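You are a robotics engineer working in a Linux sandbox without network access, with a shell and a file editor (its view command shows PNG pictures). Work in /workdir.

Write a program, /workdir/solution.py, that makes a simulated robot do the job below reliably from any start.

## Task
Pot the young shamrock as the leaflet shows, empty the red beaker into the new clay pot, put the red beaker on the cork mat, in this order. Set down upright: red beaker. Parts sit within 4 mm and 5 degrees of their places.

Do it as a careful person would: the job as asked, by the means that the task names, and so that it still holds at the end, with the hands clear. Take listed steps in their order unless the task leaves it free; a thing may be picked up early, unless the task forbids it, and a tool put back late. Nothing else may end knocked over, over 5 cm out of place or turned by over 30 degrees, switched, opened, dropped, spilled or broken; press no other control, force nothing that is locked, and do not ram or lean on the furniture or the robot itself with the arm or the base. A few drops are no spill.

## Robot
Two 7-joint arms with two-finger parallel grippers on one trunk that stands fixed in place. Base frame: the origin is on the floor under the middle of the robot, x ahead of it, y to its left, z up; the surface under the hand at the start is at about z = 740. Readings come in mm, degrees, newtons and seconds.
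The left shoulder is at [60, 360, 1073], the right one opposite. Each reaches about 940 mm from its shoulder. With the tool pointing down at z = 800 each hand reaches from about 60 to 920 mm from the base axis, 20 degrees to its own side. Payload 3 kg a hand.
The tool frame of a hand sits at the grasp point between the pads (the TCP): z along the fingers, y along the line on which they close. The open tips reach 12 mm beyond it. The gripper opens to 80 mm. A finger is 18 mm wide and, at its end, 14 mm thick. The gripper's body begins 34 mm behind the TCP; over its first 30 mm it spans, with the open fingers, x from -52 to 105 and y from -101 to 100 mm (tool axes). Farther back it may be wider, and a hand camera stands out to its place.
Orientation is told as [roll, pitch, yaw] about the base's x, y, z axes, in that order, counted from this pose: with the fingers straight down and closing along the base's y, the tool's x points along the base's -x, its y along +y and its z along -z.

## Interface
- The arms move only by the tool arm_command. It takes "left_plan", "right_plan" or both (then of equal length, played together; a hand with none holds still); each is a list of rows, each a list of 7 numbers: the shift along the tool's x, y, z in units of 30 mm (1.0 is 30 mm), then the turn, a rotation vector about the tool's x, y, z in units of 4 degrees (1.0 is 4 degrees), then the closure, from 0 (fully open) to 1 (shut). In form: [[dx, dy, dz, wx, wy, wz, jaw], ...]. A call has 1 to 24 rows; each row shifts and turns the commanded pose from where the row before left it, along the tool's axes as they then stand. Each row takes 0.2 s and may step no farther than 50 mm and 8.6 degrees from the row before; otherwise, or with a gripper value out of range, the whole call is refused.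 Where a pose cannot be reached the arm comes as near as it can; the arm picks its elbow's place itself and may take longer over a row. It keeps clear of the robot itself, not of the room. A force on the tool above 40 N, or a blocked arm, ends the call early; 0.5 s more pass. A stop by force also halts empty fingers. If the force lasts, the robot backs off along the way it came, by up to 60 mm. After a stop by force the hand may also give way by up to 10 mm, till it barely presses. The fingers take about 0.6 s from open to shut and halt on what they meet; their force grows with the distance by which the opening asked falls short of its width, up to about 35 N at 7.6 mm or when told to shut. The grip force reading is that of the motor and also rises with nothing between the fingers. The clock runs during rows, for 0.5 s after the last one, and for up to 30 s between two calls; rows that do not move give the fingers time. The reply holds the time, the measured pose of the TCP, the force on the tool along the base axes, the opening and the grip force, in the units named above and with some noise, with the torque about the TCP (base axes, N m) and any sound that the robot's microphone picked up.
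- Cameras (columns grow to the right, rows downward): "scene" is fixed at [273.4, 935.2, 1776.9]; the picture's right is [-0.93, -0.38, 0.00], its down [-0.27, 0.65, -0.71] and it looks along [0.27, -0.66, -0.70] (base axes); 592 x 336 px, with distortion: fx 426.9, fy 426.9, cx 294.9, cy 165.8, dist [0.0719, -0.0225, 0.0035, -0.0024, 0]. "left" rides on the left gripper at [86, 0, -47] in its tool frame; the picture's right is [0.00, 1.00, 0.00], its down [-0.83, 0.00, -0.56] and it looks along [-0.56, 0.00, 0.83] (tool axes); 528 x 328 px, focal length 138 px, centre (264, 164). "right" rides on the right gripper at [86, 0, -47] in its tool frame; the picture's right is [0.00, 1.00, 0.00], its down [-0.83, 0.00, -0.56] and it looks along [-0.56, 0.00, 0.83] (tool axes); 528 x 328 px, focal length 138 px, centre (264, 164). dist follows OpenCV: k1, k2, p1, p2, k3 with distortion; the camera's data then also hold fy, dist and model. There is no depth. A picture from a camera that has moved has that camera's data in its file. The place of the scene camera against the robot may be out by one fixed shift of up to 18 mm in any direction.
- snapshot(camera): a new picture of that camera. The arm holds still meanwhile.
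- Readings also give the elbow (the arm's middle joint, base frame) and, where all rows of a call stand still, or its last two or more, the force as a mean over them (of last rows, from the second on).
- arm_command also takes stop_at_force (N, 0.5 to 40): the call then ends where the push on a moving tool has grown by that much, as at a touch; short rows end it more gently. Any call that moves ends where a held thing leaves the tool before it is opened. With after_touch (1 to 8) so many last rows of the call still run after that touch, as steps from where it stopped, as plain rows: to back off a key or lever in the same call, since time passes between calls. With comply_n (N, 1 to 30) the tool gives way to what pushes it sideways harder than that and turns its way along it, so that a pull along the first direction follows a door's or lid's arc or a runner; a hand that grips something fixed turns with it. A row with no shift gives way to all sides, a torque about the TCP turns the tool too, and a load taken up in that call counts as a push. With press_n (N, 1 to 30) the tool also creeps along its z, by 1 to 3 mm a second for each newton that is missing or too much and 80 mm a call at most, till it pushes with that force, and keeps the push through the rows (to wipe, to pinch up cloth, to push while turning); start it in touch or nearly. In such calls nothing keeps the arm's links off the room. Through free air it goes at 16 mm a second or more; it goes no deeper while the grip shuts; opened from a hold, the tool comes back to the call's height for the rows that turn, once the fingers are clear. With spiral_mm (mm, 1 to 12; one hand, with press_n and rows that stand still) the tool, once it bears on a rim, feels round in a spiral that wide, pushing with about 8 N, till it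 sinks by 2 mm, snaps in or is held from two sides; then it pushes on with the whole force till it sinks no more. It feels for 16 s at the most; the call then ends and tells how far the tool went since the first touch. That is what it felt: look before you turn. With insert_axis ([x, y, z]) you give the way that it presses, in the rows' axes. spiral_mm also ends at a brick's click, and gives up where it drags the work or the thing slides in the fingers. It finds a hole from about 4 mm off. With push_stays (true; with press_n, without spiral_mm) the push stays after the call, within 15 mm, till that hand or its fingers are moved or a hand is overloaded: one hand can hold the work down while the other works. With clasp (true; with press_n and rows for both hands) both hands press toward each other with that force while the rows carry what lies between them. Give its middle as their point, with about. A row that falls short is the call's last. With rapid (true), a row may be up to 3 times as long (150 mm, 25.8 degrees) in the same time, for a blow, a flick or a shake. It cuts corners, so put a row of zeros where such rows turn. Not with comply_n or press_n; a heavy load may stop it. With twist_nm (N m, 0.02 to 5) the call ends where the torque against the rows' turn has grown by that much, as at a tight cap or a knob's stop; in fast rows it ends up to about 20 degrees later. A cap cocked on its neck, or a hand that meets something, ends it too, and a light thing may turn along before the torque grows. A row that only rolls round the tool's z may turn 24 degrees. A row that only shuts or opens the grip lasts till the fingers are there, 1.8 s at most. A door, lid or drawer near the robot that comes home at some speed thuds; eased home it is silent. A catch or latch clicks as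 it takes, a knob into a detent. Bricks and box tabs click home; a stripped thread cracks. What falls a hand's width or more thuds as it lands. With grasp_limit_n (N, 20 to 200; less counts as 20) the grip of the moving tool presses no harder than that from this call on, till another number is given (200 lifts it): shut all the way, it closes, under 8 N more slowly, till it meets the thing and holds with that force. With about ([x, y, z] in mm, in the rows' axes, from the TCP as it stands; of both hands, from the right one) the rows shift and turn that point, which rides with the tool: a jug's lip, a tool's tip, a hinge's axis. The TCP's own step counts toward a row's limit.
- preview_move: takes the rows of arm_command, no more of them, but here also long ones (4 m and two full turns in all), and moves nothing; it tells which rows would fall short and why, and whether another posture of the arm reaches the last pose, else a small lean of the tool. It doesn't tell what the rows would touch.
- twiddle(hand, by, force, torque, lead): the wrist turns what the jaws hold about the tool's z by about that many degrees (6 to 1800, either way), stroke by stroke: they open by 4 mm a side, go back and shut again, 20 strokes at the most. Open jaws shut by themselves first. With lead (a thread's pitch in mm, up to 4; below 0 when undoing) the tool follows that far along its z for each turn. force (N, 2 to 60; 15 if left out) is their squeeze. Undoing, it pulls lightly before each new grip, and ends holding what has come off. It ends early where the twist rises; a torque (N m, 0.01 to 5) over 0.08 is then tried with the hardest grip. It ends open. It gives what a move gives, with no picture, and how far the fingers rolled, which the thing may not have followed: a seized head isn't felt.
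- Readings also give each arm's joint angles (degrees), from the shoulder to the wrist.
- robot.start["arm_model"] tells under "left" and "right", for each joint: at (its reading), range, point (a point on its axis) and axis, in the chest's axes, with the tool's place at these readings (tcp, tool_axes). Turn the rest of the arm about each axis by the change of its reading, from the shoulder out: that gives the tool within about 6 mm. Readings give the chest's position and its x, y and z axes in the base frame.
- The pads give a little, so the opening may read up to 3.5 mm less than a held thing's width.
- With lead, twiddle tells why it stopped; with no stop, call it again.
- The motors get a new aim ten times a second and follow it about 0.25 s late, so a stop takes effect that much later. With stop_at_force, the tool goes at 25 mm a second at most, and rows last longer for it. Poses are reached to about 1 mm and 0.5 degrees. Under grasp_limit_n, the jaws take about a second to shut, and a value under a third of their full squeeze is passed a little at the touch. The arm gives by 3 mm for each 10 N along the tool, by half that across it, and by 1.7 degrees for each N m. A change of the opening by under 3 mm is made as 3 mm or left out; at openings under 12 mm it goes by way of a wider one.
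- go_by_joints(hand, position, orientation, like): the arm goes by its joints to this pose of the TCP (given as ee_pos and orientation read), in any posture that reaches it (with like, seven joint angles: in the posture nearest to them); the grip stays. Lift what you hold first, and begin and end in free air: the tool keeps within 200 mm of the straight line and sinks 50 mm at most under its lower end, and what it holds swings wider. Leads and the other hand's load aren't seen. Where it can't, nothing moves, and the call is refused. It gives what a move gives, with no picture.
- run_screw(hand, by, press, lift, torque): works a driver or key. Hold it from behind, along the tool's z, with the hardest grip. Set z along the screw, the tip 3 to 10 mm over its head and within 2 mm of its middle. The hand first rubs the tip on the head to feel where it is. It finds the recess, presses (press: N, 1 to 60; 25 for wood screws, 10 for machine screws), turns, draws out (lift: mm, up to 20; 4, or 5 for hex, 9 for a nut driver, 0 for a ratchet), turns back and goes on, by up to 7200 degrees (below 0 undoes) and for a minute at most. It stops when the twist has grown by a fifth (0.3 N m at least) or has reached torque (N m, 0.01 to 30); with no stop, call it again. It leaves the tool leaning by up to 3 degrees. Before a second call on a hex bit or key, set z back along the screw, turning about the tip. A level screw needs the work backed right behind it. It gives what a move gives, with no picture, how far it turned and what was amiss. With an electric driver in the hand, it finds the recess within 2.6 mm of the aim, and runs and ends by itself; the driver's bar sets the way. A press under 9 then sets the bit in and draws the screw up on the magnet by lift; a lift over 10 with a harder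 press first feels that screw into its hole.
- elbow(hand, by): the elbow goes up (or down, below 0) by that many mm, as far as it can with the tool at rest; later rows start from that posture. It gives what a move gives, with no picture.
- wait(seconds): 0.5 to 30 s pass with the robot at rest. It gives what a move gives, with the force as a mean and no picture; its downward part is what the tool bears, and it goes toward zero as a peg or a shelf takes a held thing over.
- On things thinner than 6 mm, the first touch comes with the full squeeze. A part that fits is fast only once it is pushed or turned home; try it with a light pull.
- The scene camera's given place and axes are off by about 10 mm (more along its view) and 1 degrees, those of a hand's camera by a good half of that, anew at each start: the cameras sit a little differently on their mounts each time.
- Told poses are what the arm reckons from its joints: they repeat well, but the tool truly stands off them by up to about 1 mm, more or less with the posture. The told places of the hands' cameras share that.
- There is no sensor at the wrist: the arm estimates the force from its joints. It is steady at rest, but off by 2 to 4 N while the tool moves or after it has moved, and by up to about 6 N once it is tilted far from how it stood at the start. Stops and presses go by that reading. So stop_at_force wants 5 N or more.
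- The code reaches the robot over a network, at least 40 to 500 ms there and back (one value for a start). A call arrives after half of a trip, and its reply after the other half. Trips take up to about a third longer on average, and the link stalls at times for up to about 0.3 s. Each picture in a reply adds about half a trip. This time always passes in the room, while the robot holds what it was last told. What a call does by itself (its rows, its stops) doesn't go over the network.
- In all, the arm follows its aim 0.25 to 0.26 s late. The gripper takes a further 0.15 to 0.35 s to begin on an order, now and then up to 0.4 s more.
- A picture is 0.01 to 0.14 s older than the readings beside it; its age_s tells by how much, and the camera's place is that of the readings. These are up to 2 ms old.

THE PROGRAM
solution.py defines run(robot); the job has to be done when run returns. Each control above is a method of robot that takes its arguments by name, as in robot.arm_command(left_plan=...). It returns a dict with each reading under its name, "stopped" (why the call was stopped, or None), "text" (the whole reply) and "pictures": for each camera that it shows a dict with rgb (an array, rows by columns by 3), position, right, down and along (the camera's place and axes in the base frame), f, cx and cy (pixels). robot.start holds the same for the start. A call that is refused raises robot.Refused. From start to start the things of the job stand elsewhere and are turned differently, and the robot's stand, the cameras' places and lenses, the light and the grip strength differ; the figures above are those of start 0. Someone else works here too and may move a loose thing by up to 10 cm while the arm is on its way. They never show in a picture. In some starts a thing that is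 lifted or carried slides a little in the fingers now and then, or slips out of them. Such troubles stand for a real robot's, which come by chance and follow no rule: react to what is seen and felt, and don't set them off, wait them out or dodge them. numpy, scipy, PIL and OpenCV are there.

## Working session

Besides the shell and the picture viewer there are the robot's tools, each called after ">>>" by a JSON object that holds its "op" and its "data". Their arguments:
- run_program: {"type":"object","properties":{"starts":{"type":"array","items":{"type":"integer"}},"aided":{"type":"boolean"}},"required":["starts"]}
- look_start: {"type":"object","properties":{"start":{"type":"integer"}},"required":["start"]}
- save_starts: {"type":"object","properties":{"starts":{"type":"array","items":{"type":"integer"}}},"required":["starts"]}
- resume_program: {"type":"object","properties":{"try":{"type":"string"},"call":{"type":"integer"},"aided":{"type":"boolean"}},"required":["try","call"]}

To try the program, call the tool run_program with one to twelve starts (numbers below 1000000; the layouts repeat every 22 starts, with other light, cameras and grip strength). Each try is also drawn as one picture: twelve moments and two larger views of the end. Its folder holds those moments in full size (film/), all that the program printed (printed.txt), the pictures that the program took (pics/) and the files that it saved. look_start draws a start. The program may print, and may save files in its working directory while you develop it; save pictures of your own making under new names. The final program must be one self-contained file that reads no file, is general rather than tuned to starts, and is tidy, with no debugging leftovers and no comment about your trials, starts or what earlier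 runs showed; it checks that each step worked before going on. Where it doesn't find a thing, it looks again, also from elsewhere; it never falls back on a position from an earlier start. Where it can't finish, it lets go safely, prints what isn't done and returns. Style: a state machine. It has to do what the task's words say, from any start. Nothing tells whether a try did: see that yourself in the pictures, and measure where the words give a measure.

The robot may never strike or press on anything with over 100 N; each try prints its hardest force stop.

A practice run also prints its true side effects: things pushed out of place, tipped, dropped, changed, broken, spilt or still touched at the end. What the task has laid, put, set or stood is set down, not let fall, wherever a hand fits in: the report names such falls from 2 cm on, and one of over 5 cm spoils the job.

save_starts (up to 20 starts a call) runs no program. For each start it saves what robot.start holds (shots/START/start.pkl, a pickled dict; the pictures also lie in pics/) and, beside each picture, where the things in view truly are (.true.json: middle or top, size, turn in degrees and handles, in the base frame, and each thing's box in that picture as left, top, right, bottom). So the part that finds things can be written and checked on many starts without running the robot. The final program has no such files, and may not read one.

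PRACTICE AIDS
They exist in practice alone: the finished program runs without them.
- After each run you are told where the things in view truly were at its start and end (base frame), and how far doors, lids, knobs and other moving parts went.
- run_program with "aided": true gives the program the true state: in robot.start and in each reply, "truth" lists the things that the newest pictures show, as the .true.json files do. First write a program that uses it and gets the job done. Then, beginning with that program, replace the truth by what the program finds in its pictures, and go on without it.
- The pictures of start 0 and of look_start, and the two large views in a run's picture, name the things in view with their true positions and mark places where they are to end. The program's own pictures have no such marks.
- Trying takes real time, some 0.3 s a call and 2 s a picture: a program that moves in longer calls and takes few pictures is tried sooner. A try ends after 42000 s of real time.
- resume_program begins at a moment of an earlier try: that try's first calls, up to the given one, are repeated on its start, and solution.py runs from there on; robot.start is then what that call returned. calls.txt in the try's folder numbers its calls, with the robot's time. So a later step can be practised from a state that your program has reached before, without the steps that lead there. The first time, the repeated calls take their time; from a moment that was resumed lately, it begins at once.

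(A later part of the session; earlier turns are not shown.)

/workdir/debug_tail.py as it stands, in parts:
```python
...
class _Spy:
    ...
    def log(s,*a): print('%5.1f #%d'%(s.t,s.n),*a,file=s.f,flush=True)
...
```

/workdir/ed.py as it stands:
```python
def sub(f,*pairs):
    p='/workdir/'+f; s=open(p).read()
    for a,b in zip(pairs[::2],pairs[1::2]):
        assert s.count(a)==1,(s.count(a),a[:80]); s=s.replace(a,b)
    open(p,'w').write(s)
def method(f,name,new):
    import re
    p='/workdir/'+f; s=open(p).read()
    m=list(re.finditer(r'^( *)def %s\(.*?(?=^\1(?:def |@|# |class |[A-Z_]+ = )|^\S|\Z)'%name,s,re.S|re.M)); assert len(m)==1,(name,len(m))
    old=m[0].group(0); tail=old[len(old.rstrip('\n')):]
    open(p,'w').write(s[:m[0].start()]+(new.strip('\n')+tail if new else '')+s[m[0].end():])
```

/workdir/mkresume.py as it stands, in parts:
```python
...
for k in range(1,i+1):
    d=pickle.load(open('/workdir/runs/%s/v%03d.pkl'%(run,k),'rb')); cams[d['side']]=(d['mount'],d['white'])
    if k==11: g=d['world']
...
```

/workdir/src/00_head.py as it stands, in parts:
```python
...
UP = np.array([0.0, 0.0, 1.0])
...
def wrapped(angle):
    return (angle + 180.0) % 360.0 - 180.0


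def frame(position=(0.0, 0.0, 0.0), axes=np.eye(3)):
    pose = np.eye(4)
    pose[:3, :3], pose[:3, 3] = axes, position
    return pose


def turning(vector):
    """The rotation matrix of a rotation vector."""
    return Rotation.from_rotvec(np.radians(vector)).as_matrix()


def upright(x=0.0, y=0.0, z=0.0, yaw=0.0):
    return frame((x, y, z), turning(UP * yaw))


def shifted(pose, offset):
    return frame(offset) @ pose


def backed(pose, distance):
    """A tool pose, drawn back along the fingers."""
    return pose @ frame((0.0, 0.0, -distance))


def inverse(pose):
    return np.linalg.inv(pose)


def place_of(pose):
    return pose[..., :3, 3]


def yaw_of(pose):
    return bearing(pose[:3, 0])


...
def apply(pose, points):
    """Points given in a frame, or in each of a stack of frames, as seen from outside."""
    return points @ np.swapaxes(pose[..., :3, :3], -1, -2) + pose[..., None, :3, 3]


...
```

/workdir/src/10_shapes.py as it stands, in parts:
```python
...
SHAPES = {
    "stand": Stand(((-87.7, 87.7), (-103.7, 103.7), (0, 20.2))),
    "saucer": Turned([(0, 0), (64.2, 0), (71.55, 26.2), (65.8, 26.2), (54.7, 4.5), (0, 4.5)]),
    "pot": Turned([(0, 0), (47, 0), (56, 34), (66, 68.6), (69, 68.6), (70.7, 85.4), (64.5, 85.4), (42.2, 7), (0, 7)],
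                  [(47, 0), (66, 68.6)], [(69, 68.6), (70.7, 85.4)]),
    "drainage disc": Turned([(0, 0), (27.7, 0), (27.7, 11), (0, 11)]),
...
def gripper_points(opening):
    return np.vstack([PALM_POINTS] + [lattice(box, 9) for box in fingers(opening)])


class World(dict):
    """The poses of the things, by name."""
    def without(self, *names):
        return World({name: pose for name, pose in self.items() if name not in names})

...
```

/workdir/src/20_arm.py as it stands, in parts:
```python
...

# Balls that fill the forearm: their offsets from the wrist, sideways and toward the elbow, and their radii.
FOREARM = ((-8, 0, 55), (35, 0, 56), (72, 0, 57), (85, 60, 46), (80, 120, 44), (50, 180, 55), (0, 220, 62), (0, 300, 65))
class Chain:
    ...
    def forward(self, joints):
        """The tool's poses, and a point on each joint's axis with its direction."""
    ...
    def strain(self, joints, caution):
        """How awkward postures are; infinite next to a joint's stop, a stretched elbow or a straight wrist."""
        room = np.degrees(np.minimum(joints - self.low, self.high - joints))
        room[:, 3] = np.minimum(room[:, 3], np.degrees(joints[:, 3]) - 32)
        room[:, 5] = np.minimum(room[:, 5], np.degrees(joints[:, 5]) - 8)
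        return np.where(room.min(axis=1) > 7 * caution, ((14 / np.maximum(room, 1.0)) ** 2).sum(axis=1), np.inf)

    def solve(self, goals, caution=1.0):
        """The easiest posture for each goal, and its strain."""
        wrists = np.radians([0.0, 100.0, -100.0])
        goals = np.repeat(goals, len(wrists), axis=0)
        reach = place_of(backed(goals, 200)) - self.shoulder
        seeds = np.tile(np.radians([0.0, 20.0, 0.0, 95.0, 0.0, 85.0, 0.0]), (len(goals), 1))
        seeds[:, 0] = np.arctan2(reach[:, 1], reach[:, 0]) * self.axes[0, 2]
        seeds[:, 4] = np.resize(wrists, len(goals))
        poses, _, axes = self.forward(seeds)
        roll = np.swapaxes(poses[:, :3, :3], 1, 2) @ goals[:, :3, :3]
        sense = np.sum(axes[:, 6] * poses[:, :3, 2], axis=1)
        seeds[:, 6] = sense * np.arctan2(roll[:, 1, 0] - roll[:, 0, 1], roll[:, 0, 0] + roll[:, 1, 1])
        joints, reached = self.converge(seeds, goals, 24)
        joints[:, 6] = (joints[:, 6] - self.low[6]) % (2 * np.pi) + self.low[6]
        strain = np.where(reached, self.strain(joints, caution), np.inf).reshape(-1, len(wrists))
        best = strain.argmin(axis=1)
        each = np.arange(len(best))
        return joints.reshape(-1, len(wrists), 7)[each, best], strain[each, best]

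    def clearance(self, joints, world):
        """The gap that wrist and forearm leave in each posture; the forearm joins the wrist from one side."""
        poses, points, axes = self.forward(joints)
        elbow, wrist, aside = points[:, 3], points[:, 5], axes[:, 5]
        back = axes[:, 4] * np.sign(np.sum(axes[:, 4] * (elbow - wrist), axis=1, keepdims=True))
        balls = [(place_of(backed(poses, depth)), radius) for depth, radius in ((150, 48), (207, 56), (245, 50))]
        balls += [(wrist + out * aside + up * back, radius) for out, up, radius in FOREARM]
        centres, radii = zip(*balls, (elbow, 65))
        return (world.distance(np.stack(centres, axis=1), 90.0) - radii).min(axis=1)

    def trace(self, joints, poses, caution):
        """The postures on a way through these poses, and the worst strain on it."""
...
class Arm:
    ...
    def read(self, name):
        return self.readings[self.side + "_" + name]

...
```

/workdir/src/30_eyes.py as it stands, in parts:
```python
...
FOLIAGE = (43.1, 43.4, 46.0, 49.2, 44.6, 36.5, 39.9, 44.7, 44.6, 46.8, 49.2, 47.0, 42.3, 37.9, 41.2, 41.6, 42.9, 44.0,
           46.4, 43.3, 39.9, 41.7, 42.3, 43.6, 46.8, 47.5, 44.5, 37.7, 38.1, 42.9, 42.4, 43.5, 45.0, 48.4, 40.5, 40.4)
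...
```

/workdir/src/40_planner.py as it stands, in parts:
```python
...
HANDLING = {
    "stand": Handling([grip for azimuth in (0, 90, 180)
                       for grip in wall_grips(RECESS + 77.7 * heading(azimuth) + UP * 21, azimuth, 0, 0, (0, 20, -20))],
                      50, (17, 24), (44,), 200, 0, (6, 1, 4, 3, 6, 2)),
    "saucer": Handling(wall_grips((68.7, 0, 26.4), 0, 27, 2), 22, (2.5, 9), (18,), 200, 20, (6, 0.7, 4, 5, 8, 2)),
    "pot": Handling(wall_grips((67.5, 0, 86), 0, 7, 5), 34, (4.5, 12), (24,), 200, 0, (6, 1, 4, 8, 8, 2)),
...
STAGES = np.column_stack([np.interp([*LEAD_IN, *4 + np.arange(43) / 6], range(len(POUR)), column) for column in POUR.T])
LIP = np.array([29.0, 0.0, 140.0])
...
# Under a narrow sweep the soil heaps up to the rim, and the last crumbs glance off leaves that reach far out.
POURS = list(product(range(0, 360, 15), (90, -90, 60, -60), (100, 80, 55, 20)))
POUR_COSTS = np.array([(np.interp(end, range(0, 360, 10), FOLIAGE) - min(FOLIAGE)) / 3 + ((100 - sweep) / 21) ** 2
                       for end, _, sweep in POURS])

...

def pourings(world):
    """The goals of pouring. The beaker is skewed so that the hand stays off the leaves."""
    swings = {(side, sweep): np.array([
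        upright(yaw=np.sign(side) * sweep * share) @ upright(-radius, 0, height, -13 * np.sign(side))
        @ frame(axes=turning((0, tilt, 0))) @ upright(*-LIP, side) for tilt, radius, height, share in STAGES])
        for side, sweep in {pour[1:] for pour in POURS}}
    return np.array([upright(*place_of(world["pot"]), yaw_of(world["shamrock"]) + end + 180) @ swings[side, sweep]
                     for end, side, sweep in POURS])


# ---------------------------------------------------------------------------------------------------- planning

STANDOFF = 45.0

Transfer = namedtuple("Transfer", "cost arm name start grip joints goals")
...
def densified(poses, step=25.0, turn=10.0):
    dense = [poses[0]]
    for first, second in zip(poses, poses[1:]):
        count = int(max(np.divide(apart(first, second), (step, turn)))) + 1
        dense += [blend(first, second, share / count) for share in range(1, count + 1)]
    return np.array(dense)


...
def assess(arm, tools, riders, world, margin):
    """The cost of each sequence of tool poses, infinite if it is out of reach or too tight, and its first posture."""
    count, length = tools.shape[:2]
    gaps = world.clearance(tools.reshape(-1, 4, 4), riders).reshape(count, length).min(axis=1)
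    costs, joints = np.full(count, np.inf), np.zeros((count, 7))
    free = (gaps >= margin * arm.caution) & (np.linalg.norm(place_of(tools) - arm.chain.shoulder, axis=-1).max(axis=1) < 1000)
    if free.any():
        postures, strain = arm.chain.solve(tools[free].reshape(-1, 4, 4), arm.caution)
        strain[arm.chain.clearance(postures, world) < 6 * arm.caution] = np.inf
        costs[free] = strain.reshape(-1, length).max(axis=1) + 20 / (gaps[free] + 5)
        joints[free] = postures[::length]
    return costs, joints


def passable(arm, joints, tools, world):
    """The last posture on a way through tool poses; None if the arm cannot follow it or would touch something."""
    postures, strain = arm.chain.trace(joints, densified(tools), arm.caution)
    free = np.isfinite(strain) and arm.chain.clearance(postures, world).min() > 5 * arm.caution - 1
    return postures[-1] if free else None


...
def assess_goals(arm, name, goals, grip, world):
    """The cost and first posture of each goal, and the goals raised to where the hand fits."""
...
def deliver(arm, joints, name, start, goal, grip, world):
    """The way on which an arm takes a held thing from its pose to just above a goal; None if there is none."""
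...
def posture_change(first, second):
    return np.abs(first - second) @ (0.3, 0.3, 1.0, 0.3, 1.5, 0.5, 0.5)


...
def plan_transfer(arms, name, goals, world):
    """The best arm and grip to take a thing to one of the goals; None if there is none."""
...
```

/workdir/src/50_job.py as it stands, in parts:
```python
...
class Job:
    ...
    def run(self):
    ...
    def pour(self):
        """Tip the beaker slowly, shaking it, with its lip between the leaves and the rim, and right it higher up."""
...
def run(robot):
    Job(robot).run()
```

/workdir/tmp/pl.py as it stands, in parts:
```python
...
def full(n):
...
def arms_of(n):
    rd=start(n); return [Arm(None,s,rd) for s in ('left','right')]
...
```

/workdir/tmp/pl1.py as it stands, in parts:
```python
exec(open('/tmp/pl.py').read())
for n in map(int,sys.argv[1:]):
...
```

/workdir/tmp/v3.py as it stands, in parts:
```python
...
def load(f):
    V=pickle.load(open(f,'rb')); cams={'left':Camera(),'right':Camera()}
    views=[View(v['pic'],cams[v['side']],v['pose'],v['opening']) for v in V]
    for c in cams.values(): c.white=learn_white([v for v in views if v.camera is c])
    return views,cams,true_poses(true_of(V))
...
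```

View /workdir/tmp/a.png

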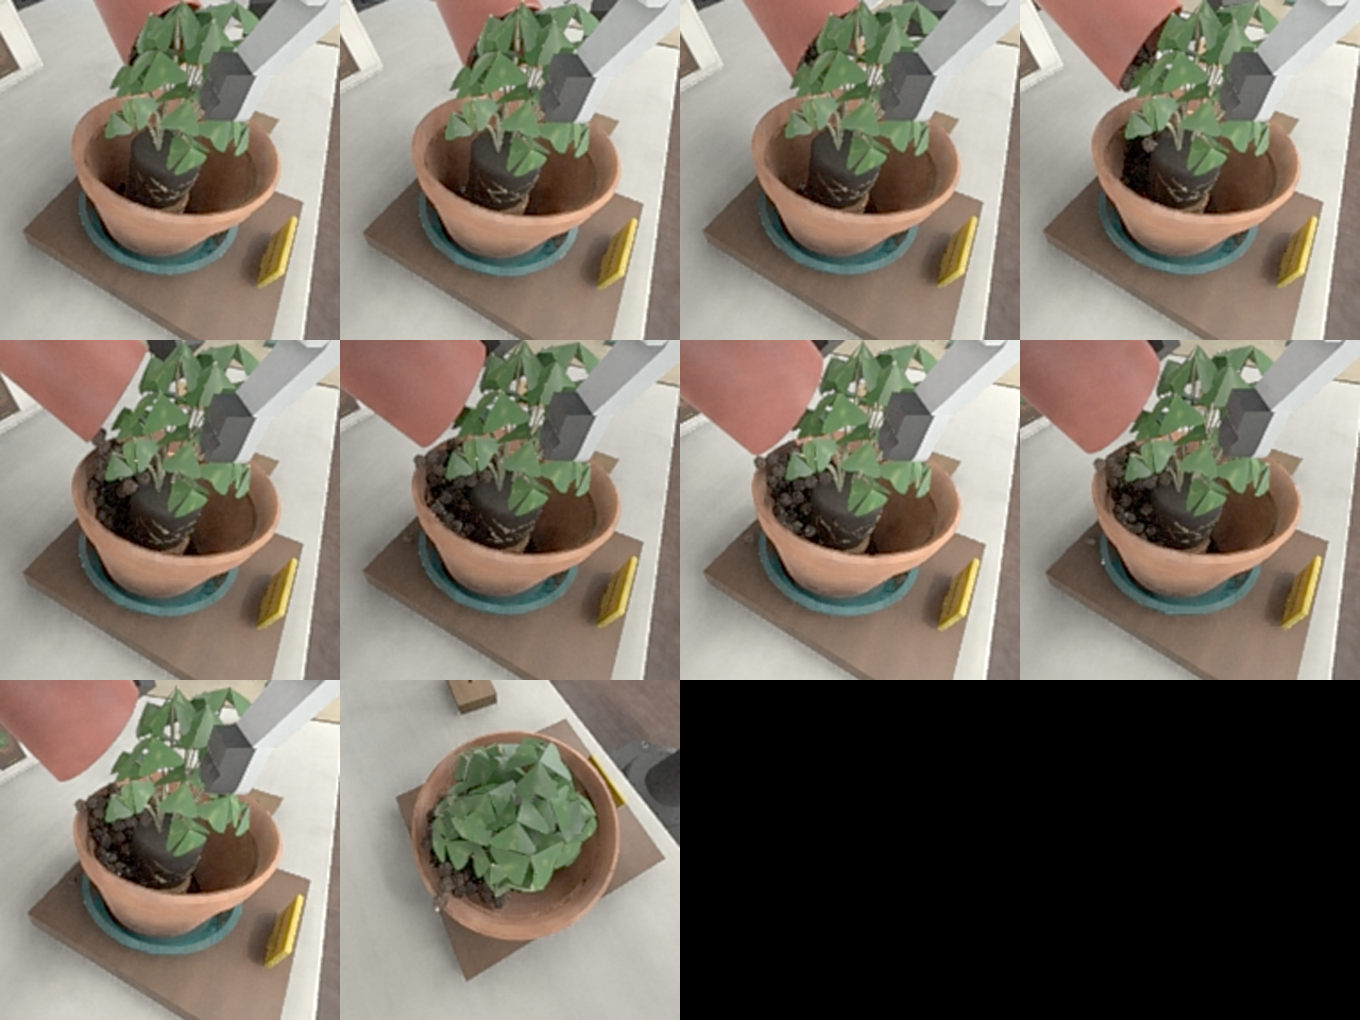

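```bash
cd /workdir; cat > /tmp/rw.py <<'E'
# real worlds at the first soil plan: rw(run) -> arms, world
exec(open('/tmp/pl.py').read())
import re
def rw(run):
    L=open('/workdir/runs/%s/log.txt'%run).read(); i=L.index('choose == soil'); v=int(re.findall(r' v(\d+) ',L[:i])[-1])
    d=pickle.load(open('/workdir/runs/%s/v%03d.pkl'%(run,v),'rb')); n=int(run.split('start')[1])%22
    return arms_of(n),World(d['world'])
RUNS=['095_start220','095_start221','081_start2','095_start223','081_start4','081_start5','085_start6','085_start7','087_start8','085_start9','087_start10','085_start11','087_start12','087_start13','087_start14','087_start15','095_start236','068_start17','068_start18','095_start239','068_start20','095_start241']
E
cat > /tmp/pw4.py <<'E'
exec(open('/tmp/rw.py').read())
arms,W=rw(sys.argv[1]); a=arms[1]; a.closure=1.; grip=HANDLING['beaker'].grips[0].tool; G=pourings(W); w=W.without('beaker')
riders = np.vstack([gripper_points(58), apply(inverse(grip), SHAPES['beaker'].skin)])
k=POURS.index((135,-60,80)); T=G[k]@grip
print(w.clearance(T,riders).round(0)); q,s=a.chain.solve(T[::3],.3); print(s.round(1)); print(np.degrees(q).round())
q,s=a.chain.trace(q[0],densified(T),.3); print(s, None if q is None else np.degrees(q[::6]).round())
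E
python3 /tmp/pw4.py 087_start8
```

```text
[25. 25. 25. 25. 25. 14.  6.  6.  6.  4.  4.  4.  2.  3.  4.  4.  6.  6.
  7.  6.  6.  5.  4.  4.  3.  4.  4.  5.  6.  6.  6.  6.  5.  4.  4.  4.
  4.  4.  4.  5.  6.  7.  7.  8.  8.  8.  8.  9.  9.]
[ 0.3  0.2  0.6  0.7  0.8  0.3 11.9  0.3  0.9  0.3  1.1  0.3  1.3  0.3
  0.6  0.5  0.4]
[[  -0.   47.   -0.   90.   91.   83.   43.]
 [   4.   42.   -1.   93.   86.   60.    9.]
 [  14.   36.   -0.  103.  120.   31.  -63.]
 [  15.   34.   -0.  105.  128.   29.  -76.]
 [  18.   32.   -3.  106.  137.   30.  -88.]
 [  13.   45.   -1.   87.   88.   55.  -66.]
 [  11.   74.    8.   36.   56.   90.  -55.]
 [  13.   44.   -1.   88.   89.   54.  -70.]
 [  26.   31.  -12.  108.  142.   32.  -93.]
 [  13.   43.   -1.   89.   91.   54.  -73.]
 [   9.   67.    9.   47.   58.   87.  -63.]
 [  13.   42.   -1.   91.   93.   54.  -77.]
 [  16.   29.   -1.  109.  147.   30. -107.]
 [  13.   41.   -0.   92.   95.   54.  -80.]
 [   8.   63.    9.   54.   60.   85.  -69.]
 [   7.   60.    9.   59.   64.   84.  -77.]
 [   6.   57.   10.   64.   67.   83.  -84.]]
15.718301960301815 [[ -0.  47.  -0.  90.  91.  83.  43.]
 [  4.  42.  -1.  93.  86.  60.   9.]
 [ 11.  37.   1. 102. 106.  35. -41.]
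 [ 15.  33.  -1. 105. 131.  29. -80.]
 [ 13.  40.  -0.  95. 100.  45. -71.]
 [ 13.  60.  -0.  61.  69.  77. -61.]
 [ 12.  51.   0.  77.  78.  65. -65.]
 [ 14.  34.   1. 103. 120.  35. -85.]
 [ 13.  38.   0.  97. 104.  44. -78.]
 [ 13.  56.  -0.  66.  72.  76. -67.]
 [ 12.  48.   0.  80.  81.  64. -72.]
 [ 14.  33.   1. 104. 125.  35. -93.]
 [ 13.  36.   1.  99. 108.  44. -86.]
 [ 12.  54.  -0.  70.  75.  75. -73.]
 [ 12.  58.   1.  61.  71.  87. -80.]]
```

```bash
cd /workdir; cat > /tmp/pw5.py <<'E'
exec(open('/tmp/rw.py').read())
for r in RUNS[int(sys.argv[1])::2]:
    arms,D=rw(r); G=pourings(D); t0=time.time(); T=plan_transfer(arms,'beaker',G,D); t1=time.time()
    s='%s pot %s beaker %s '%(r,place_of(D['pot'])[:2].round(),place_of(D['beaker'])[:2].round())
    if T:
        c,q,_=assess_goals(T.arm,'beaker',G,T.grip,D); c+=posture_change(q,T.joints)
        k=next(k for k in np.argsort(c) if deliver(T.arm,T.joints,'beaker',T.start,G[k],T.grip,D)); s+='| %s %.0f %s az%.0f'%(T.arm.side[0],T.cost,POURS[k],wrapped(POURS[k][0]+yaw_of(D['shamrock'])))
        s+=' best: '+' '.join('%d:%.0f'%(w,min(c[j] for j in range(len(c)) if POURS[j][2]==w)) for w in sorted({p[2] for p in POURS}))
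    print(s,'%.0fs'%(t1-t0),flush=True)
E
(timeout 560 python3 /tmp/pw5.py 0 > /tmp/o0 & timeout 560 python3 /tmp/pw5.py 1 > /tmp/o1; wait); cat /tmp/o0 /tmp/o1
```

```text
095_start220 pot [813. -67.] beaker [ 878. -312.] | r 12 (270, -60, 55) az-94 best: 20:22 55:9 80:inf 100:inf 7s
081_start2 pot [788.  46.] beaker [ 783. -391.] | r 13 (255, -60, 55) az-84 best: 20:20 55:12 80:inf 100:inf 6s
081_start4 pot [690.  49.] beaker [ 786. -162.]  12s
085_start6 pot [ 779. -144.] beaker [ 774. -476.] | r 10 (45, -60, 80) az-93 best: 20:20 55:10 80:7 100:inf 8s
087_start8 pot [658. -74.] beaker [ 704. -257.] | r 12 (120, -60, 55) az16 best: 20:21 55:10 80:11 100:11 9s
087_start10 pot [816. -96.] beaker [559. 120.] | r 9 (120, -60, 80) az-89 best: 20:19 55:12 80:7 100:inf 12s
087_start12 pot [699.  51.] beaker [ 770. -323.] | r 9 (285, -60, 80) az-74 best: 20:21 55:8 80:7 100:inf 9s
087_start14 pot [782. -48.] beaker [681. 200.] | r 10 (195, -60, 80) az-82 best: 20:19 55:10 80:8 100:inf 11s
095_start236 pot [ 804. -122.] beaker [ 863. -294.] | r 22 (195, -90, 20) az-32 best: 20:21 55:17 80:12 100:inf 13s
068_start18 pot [ 826. -260.] beaker [589. -88.] | r 9 (0, -60, 80) az-111 best: 20:19 55:9 80:7 100:inf 11s
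068_start20 pot [721.  33.] beaker [ 762. -262.] | r 11 (120, -60, 80) az-87 best: 20:20 55:11 80:9 100:inf 6s
095_start221 pot [831. -56.] beaker [ 842. -348.]  10s
095_start223 pot [756.  22.] beaker [ 753. -165.] | r 22 (210, -90, 20) az-27 best: 20:20 55:15 80:18 100:inf 11s
081_start5 pot [840. -78.] beaker [ 863. -317.] | r 16 (105, -60, 55) az-97 best: 20:21 55:12 80:inf 100:inf 5s
085_start7 pot [804.  18.] beaker [ 663. -397.] | r 11 (210, -60, 55) az-98 best: 20:19 55:10 80:inf 100:inf 6s
085_start9 pot [607.  25.] beaker [ 750. -309.] | r 11 (60, -60, 55) az19 best: 20:19 55:9 80:10 100:11 9s
085_start11 pot [831. -62.] beaker [ 779. -395.] | r 12 (120, -60, 55) az-91 best: 20:21 55:10 80:inf 100:inf 6s
087_start13 pot [ 823. -169.] beaker [ 850. -506.] | r 8 (45, -60, 80) az-98 best: 20:20 55:10 80:7 100:inf 7s
087_start15 pot [827. -88.] beaker [ 762. -404.] | r 14 (105, -60, 55) az-98 best: 20:19 55:12 80:inf 100:inf 7s
068_start17 pot [785. -23.] beaker [600. 221.] | r 10 (270, -60, 55) az-91 best: 20:21 55:8 80:inf 100:inf 14s
095_start239 pot [766.  45.] beaker [ 660. -200.] | r 9 (165, -60, 80) az-79 best: 20:18 55:10 80:7 100:inf 13s
095_start241 pot [778. -71.] beaker [ 744. -236.]  10s
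```

```bash
cd /workdir; cat > /tmp/pw6.py <<'E'
exec(open('/tmp/rw.py').read())
grip=HANDLING['beaker'].grips[0].tool
riders = np.vstack([gripper_points(58), apply(inverse(grip), SHAPES['beaker'].skin)])
def mk(W,az,sweep,s0,s1,k0,k1,sg=-1):
    return np.array([upright(*place_of(W['pot']),az+180+sg*sweep*sh)@upright(-r,0,h,-sg*(k0+(k1-k0)*sh))@frame(axes=turning((0,t,0)))@upright(*-LIP,sg*(s0+(s1-s0)*sh)) for t,r,h,sh in STAGES])
VAR=[(60,60,13,13),(60,60,10,26),(60,80,13,13),(60,80,10,26),(50,80,13,26),(45,75,18,28)]
for r in ['095_start220','081_start5','085_start7','085_start11','095_start223']:
    arms,W=rw(r); a=arms[1]; w=W.without('beaker'); w['shamrock']=shifted(w['pot'],UP*32.5); s=r
    for v in VAR:
        best=None
        for sweep in range(110,40,-10):
            AZ=np.arange(-120,-40,5); T=np.array([mk(W,az,sweep,*v) for az in AZ])@grip
            c,q=assess(a,T[:,::3],riders[:1]*0-(0,0,100),w,2.)
            ok=[(AZ[k],round(c[k])) for k in np.flatnonzero(c<7) if passable(a,q[k],T[k],w) is not None]
            if len(ok)>=3: best=(sweep,ok[0][0],ok[-1][0]); break
        s+=' | %s'%(best,)
    print(s.replace('np.int64',''),flush=True)
for v in VAR:
    T=mk(W,-90,80,*v)@grip; n=len(gripper_points(58))
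    print(v,'hand',w.clearance(T[12::6],riders[:n]).round(0),'beaker',w.clearance(T[12::6],riders[n:]).round(0))
E
timeout 570 python3 /tmp/pw6.py
```

```text
095_start220 | (70, (-100), (-85)) | (90, (-90), (-80)) | (80, (-95), (-85)) | (90, (-95), (-80)) | (90, (-95), (-85)) | None
081_start5 | (70, (-95), (-85)) | (80, (-95), (-85)) | (70, (-100), (-90)) | (80, (-100), (-85)) | None | None
085_start7 | (60, (-95), (-80)) | (70, (-95), (-80)) | (70, (-95), (-80)) | (80, (-95), (-80)) | None | None
085_start11 | (70, (-95), (-85)) | (80, (-95), (-85)) | (70, (-100), (-85)) | (80, (-100), (-85)) | None | None
095_start223 | (80, (-85), (-75)) | (90, (-85), (-70)) | (80, (-90), (-75)) | (100, (-80), (-70)) | (90, (-90), (-80)) | None
(60, 60, 13, 13) hand [12. 11. 11. 10. 10. 11. 12.] beaker [ 7.  7.  7.  7.  7.  7. 13.]
(60, 60, 10, 26) hand [23.  8. 22.  7. 23.  8.  9.] beaker [ 1.  8.  2.  8.  3.  8. 14.]
(60, 80, 13, 13) hand [12. 11. 11. 10. 12. 11. 12.] beaker [ 7.  7.  7.  7.  7.  7. 13.]
(60, 80, 10, 26) hand [16.  8. 16.  7. 18.  8.  9.] beaker [ 1.  8.  2.  8.  3.  8. 14.]
(50, 80, 13, 26) hand [16.  8. 16.  7. 18.  7.  9.] beaker [ 1.  7.  2.  7.  3.  8. 13.]
(45, 75, 18, 28) hand [20. 10. 20.  9. 21. 10. 12.] beaker [ 0.  5.  1.  5.  2.  6. 12.]
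```

```bash
cd /workdir; python3 - <<'E'
exec(open('/tmp/pl.py').read())
a=arms_of(0)[1]; c=a.chain; q=np.random.default_rng(0).uniform(c.low,c.high,(200000,7)); q=q[np.isfinite(c.strain(q,.3))]; P=c.forward(q)[0]
for d in (0,150,200,207,220): print(d,np.linalg.norm(place_of(backed(P,d))-c.shoulder,axis=1).max().round())
E
```

```text
0 942.0
150 823.0
200 806.0
207 806.0
220 807.0
```

```bash
cd /workdir; python3 - <<'E'
from ed import *
sub('src/40_planner.py',
'''    gaps = world.clearance(tools.reshape(-1, 4, 4), riders).reshape(count, length).min(axis=1)
    costs, joints = np.full(count, np.inf), np.zeros((count, 7))
    free = (gaps >= margin * arm.caution) & (np.linalg.norm(place_of(tools) - arm.chain.shoulder, axis=-1).max(axis=1) < 1000)
''','''    costs, joints, gaps = np.full(count, np.inf), np.zeros((count, 7)), np.zeros(count)
    near = np.linalg.norm(place_of(backed(tools, HAND)) - arm.chain.shoulder, axis=-1).max(axis=1) < REACH
    gaps[near] = [world.clearance(sequence, riders).min() for sequence in tools[near]]
    free = gaps >= margin * arm.caution
''',
'''POURS = list(product(range(0, 360, 15), (90, -90, 60, -60), (100, 80, 55, 20)))''',
'''POURS = list(product(range(0, 360, 10), (90, -90, 60, -60), (100, 85, 70, 50, 25)))''',
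'''(np.interp(end, range(0, 360, 10), FOLIAGE) - min(FOLIAGE)) / 3 + ((100 - sweep) / 21) ** 2
                       for end, _, sweep in POURS])''','''(FOLIAGE[end // 10] - min(FOLIAGE)) / 8 + ((100 - sweep) / 19) ** 2 for end, _, sweep in POURS])''')
method('src/40_planner.py','pourings','''
def pourings(world):
    """The goals of pouring."""
    def stage(side, sweep, tilt, radius, height, share):
        # The beaker is skewed so that the hand stays off the leaves, and rolled so that the hand need not go so far.
        sense = np.sign(side)
        lip = upright(yaw=sense * sweep * share) @ upright(-radius, 0, height, -13 * sense)
        roll = side + (85 * sense - side) * share * sweep / 100
        return lip @ frame(axes=turning((0, tilt, 0))) @ upright(*-LIP, roll)

    swings = {kind: np.array([stage(*kind, *row) for row in STAGES]) for kind in {pour[1:] for pour in POURS}}
    return np.array([upright(*place_of(world["pot"]), yaw_of(world["shamrock"]) + end + 180) @ swings[side, sweep]
                     for end, side, sweep in POURS])
''')
sub('src/20_arm.py','''# Balls that fill the forearm''','''# How far the wrist lies behind the TCP, and how far it gets from the shoulder.
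HAND, REACH = 207.0, 810.0

# Balls that fill the forearm''','backed(goals, 200)','backed(goals, HAND)','(207, 56)','(HAND, 56)')
E
(timeout 560 python3 /tmp/pw5.py 0 > /tmp/o0 & timeout 560 python3 /tmp/pw5.py 1 > /tmp/o1; wait); cat /tmp/o0 /tmp/o1 | cut -c1-14,46-
```

```text
095_start220 p12.] | r 11 (270, -60, 70) az-94 best: 25:21 50:12 70:8 85:8 100:inf 5s
081_start2 pot.] | r 9 (250, -60, 70) az-89 best: 25:19 50:11 70:7 85:inf 100:inf 5s
081_start4 pot.] | r 13 (200, -60, 50) az-0 best: 25:20 50:11 70:13 85:11 100:12 9s
085_start6 pot76.] | r 10 (40, -60, 85) az-98 best: 25:20 50:12 70:8 85:7 100:8 8s
087_start8 pot.] | r 7 (130, -60, 85) az26 best: 25:20 50:12 70:7 85:5 100:10 14s
087_start10 po] | r 8 (120, -60, 85) az-89 best: 25:19 50:12 70:7 85:6 100:inf 8s
087_start12 po3.] | r 8 (280, -60, 85) az-79 best: 25:20 50:10 70:7 85:6 100:11 7s
087_start14 po] | r 8 (190, -60, 85) az-87 best: 25:20 50:11 70:8 85:6 100:11 9s
095_start236 p-294.]  11s
068_start18 po8.] | r 7 (10, -60, 85) az-101 best: 25:19 50:10 70:6 85:5 100:inf 6s
068_start20 po2.] | r 10 (130, -60, 85) az-77 best: 25:20 50:12 70:9 85:8 100:inf 6s
095_start221 p48.]  7s
095_start223 p65.]  10s
081_start5 pot.] | r 12 (110, -60, 70) az-92 best: 25:21 50:13 70:9 85:inf 100:inf 4s
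085_start7 pot.] | r 9 (220, -60, 70) az-88 best: 25:19 50:11 70:7 85:inf 100:inf 4s
085_start9 pot.] | r 8 (70, -60, 70) az29 best: 25:19 50:10 70:6 85:9 100:9 13s
085_start11 po5.] | r 10 (120, -60, 70) az-91 best: 25:20 50:11 70:8 85:inf 100:inf 4s
087_start13 po506.] | r 8 (50, -60, 85) az-93 best: 25:20 50:11 70:8 85:6 100:inf 6s
087_start15 po4.] | r 11 (110, -60, 70) az-93 best: 25:20 50:12 70:8 85:inf 100:inf 5s
068_start17 po] | r 8 (280, -60, 85) az-81 best: 25:20 50:11 70:6 85:6 100:inf 10s
095_start239 p00.] | r 8 (160, -60, 70) az-84 best: 25:18 50:11 70:7 85:8 100:inf 11s
095_start241 p36.] | r 15 (70, -60, 50) az-13 best: 25:19 50:13 70:12 85:10 100:13 11s
```

```bash
cd /workdir; ls; wc -l src/*; cat build.sh; cat /tmp/x_q.py; cat /tmp/xq.sh
```

```text
__pycache__
build.sh
bundle.py
carve.py
carve2.py
debug_tail.py
ed.py
ev.py
kin.py
lg.py
lg.sh
lib0.py
measure.py
mkresume.py
pics
runs
search.py
shots
show.py
showlog.py
showlog2.py
solution.py
src
start0
tmp
tools.py
xl.sh
xp.sh
xr.sh
  108 src/00_head.py
  134 src/10_shapes.py
  182 src/20_arm.py
  362 src/30_eyes.py
  364 src/40_planner.py
  452 src/50_job.py
 1602 total
#!/bin/bash
# build.sh [debug [extra tail]]
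cd /workdir; cat src/*.py > solution.py
[ -n "$1" ] && cat debug_tail.py >> solution.py
[ -n "$2" ] && cat "$2" >> solution.py
python3 -m py_compile solution.py && wc -l solution.py

import os as _os
def HOOK(job,S):
    global POUR,POURS,POUR_COSTS,TILTS
    job.name='beaker'; job.held=np.array(HELD); job.arm.closure=1.0; arm=job.arm; job.asides=None
    key=sorted(VARS)[_os.urandom(1)[0]%len(VARS)]; V={**dict(sweep=80,linger=3.6,shake=4.5,dr=0,dz=0,ends=None,prof=((113,124,131),(1,.3,0)),film=False,true=False),**VARS[key]}
    J=np.random.default_rng(list(_os.urandom(4))).normal(0,.4,2); STAGES[5:,1]+=V['dr']+J[0]; STAGES[5:,2]+=V['dz']+J[1]; L=len(LEAD_IN)
    keep=[k for k,p in enumerate(POURS) if p[2]==80 and (not V['ends'] or p[0] in V['ends'])]; POUR_COSTS=POUR_COSTS[keep]; POURS=[(*POURS[k][:2],V['sweep']) for k in keep]
    def go():
        S.snapshot(camera='scene'); other=[a for a in job.arms if a is not arm][0]; job.park=lambda a:0
        if V['true']: job.world['pot'][:2,3]=S.T['pot']['centre'][:2]
        G=pourings(job.world)
        job.delivery=plan_delivery(arm,'beaker',arm.pose@job.held,G,job.world)
        if not job.delivery: S.log('POURED',key,'NO PLAN'); return
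        arm.follow(job.delivery.path@inverse(job.held),step=25,turn=5)
        g=job.delivery.goal; k=np.abs(G-g)[:,:,:2].sum(axis=(1,2,3)).argmin(); tools=g@inverse(job.held); pot=job.world['pot']; s=np.sign(POURS[k][1])
        R=apply(g[-1],ring(29,140)); az=bearing(R[R[:,2].argmin()]-place_of(pot)); u=heading(az); cmd=arm.command; tr=[]; p0=np.array(S.T['shamrock']['centre'],float)
        ok=arm.follow(tools[:L],step=15,turn=4) and arm.follow([tools[L]],step=5,turn=1.5)
        if V['film']:
            for da,r,z in ((45,135,165),(60,140,175),(70,150,200)):
                ch=plan_view(other,place_of(pot)+heading(az-s*da)*r+UP*z,place_of(pot)+heading(az+s*20)*50+UP*80,job.world)
                if ch and other.swing(*ch): S.log('EYE',da); break
        def c2(rows,**kw):
            cmd(rows,**kw); d=S.T['shamrock']['centre']-p0; tr.append('%.0f:%.0f,%.0f'%(tilt_of(arm.pose@job.held),-d@u+0,d@heading(az+90)+0)+''.join('/%s%.0f'%(n,t['now']) for n,t in S.U.items() if abs(t['now'])>1.6))
            if V['film'] and tilt_of(arm.pose@job.held)>108: job.look(other)
        arm.command=c2
        ok=ok and arm.follow(tools[L+1:],linger=V['linger'],shake=V['shake']); S.wait(seconds=1.); arm.command=cmd
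        if V['film']: other.follow([shifted(other.pose,UP*150+heading(az-s*60)*80)])
        arm.follow(shifted(tools[np.r_[48:35:-1,12:-1:-1]],UP*40),step=15,turn=5); d=S.T['shamrock']['centre']-p0
        S.log('POURED',key,ok,POURS[k],'az %.0f'%az,'push %.1f'%np.linalg.norm(d),*tr[1:])
        arm.follow([shifted(arm.pose,unit((arm.chain.shoulder*(1,1.6,1)-place_of(arm.pose))*(1,1,0))*250+UP*60)])
        for d in (heading(az)*30+UP*260,heading(az+s*40)*190+UP*170):
            ch=plan_view(other,place_of(pot)+d,place_of(pot),job.world)
            if ch and other.swing(*ch): job.look(other)
        job.todo=[]; globals()['AFTER']=False
    job.survey=go
#!/bin/bash
# xq.sh run view 'VARS=...'
cd /workdir; python3 mkresume.py $1 $2 soil > /tmp/t.py
python3 - >> /tmp/t.py <<F
import pickle,numpy as np
d=pickle.load(open('/workdir/runs/$1/v%03d.pkl'%$2,'rb')); print('HELD=%r'%(np.linalg.inv(d['tool'])@d['load']['beaker']).tolist())
F
cat /tmp/x_q.py >> /tmp/t.py; echo "$3" >> /tmp/t.py; ./build.sh debug /tmp/t.py
```

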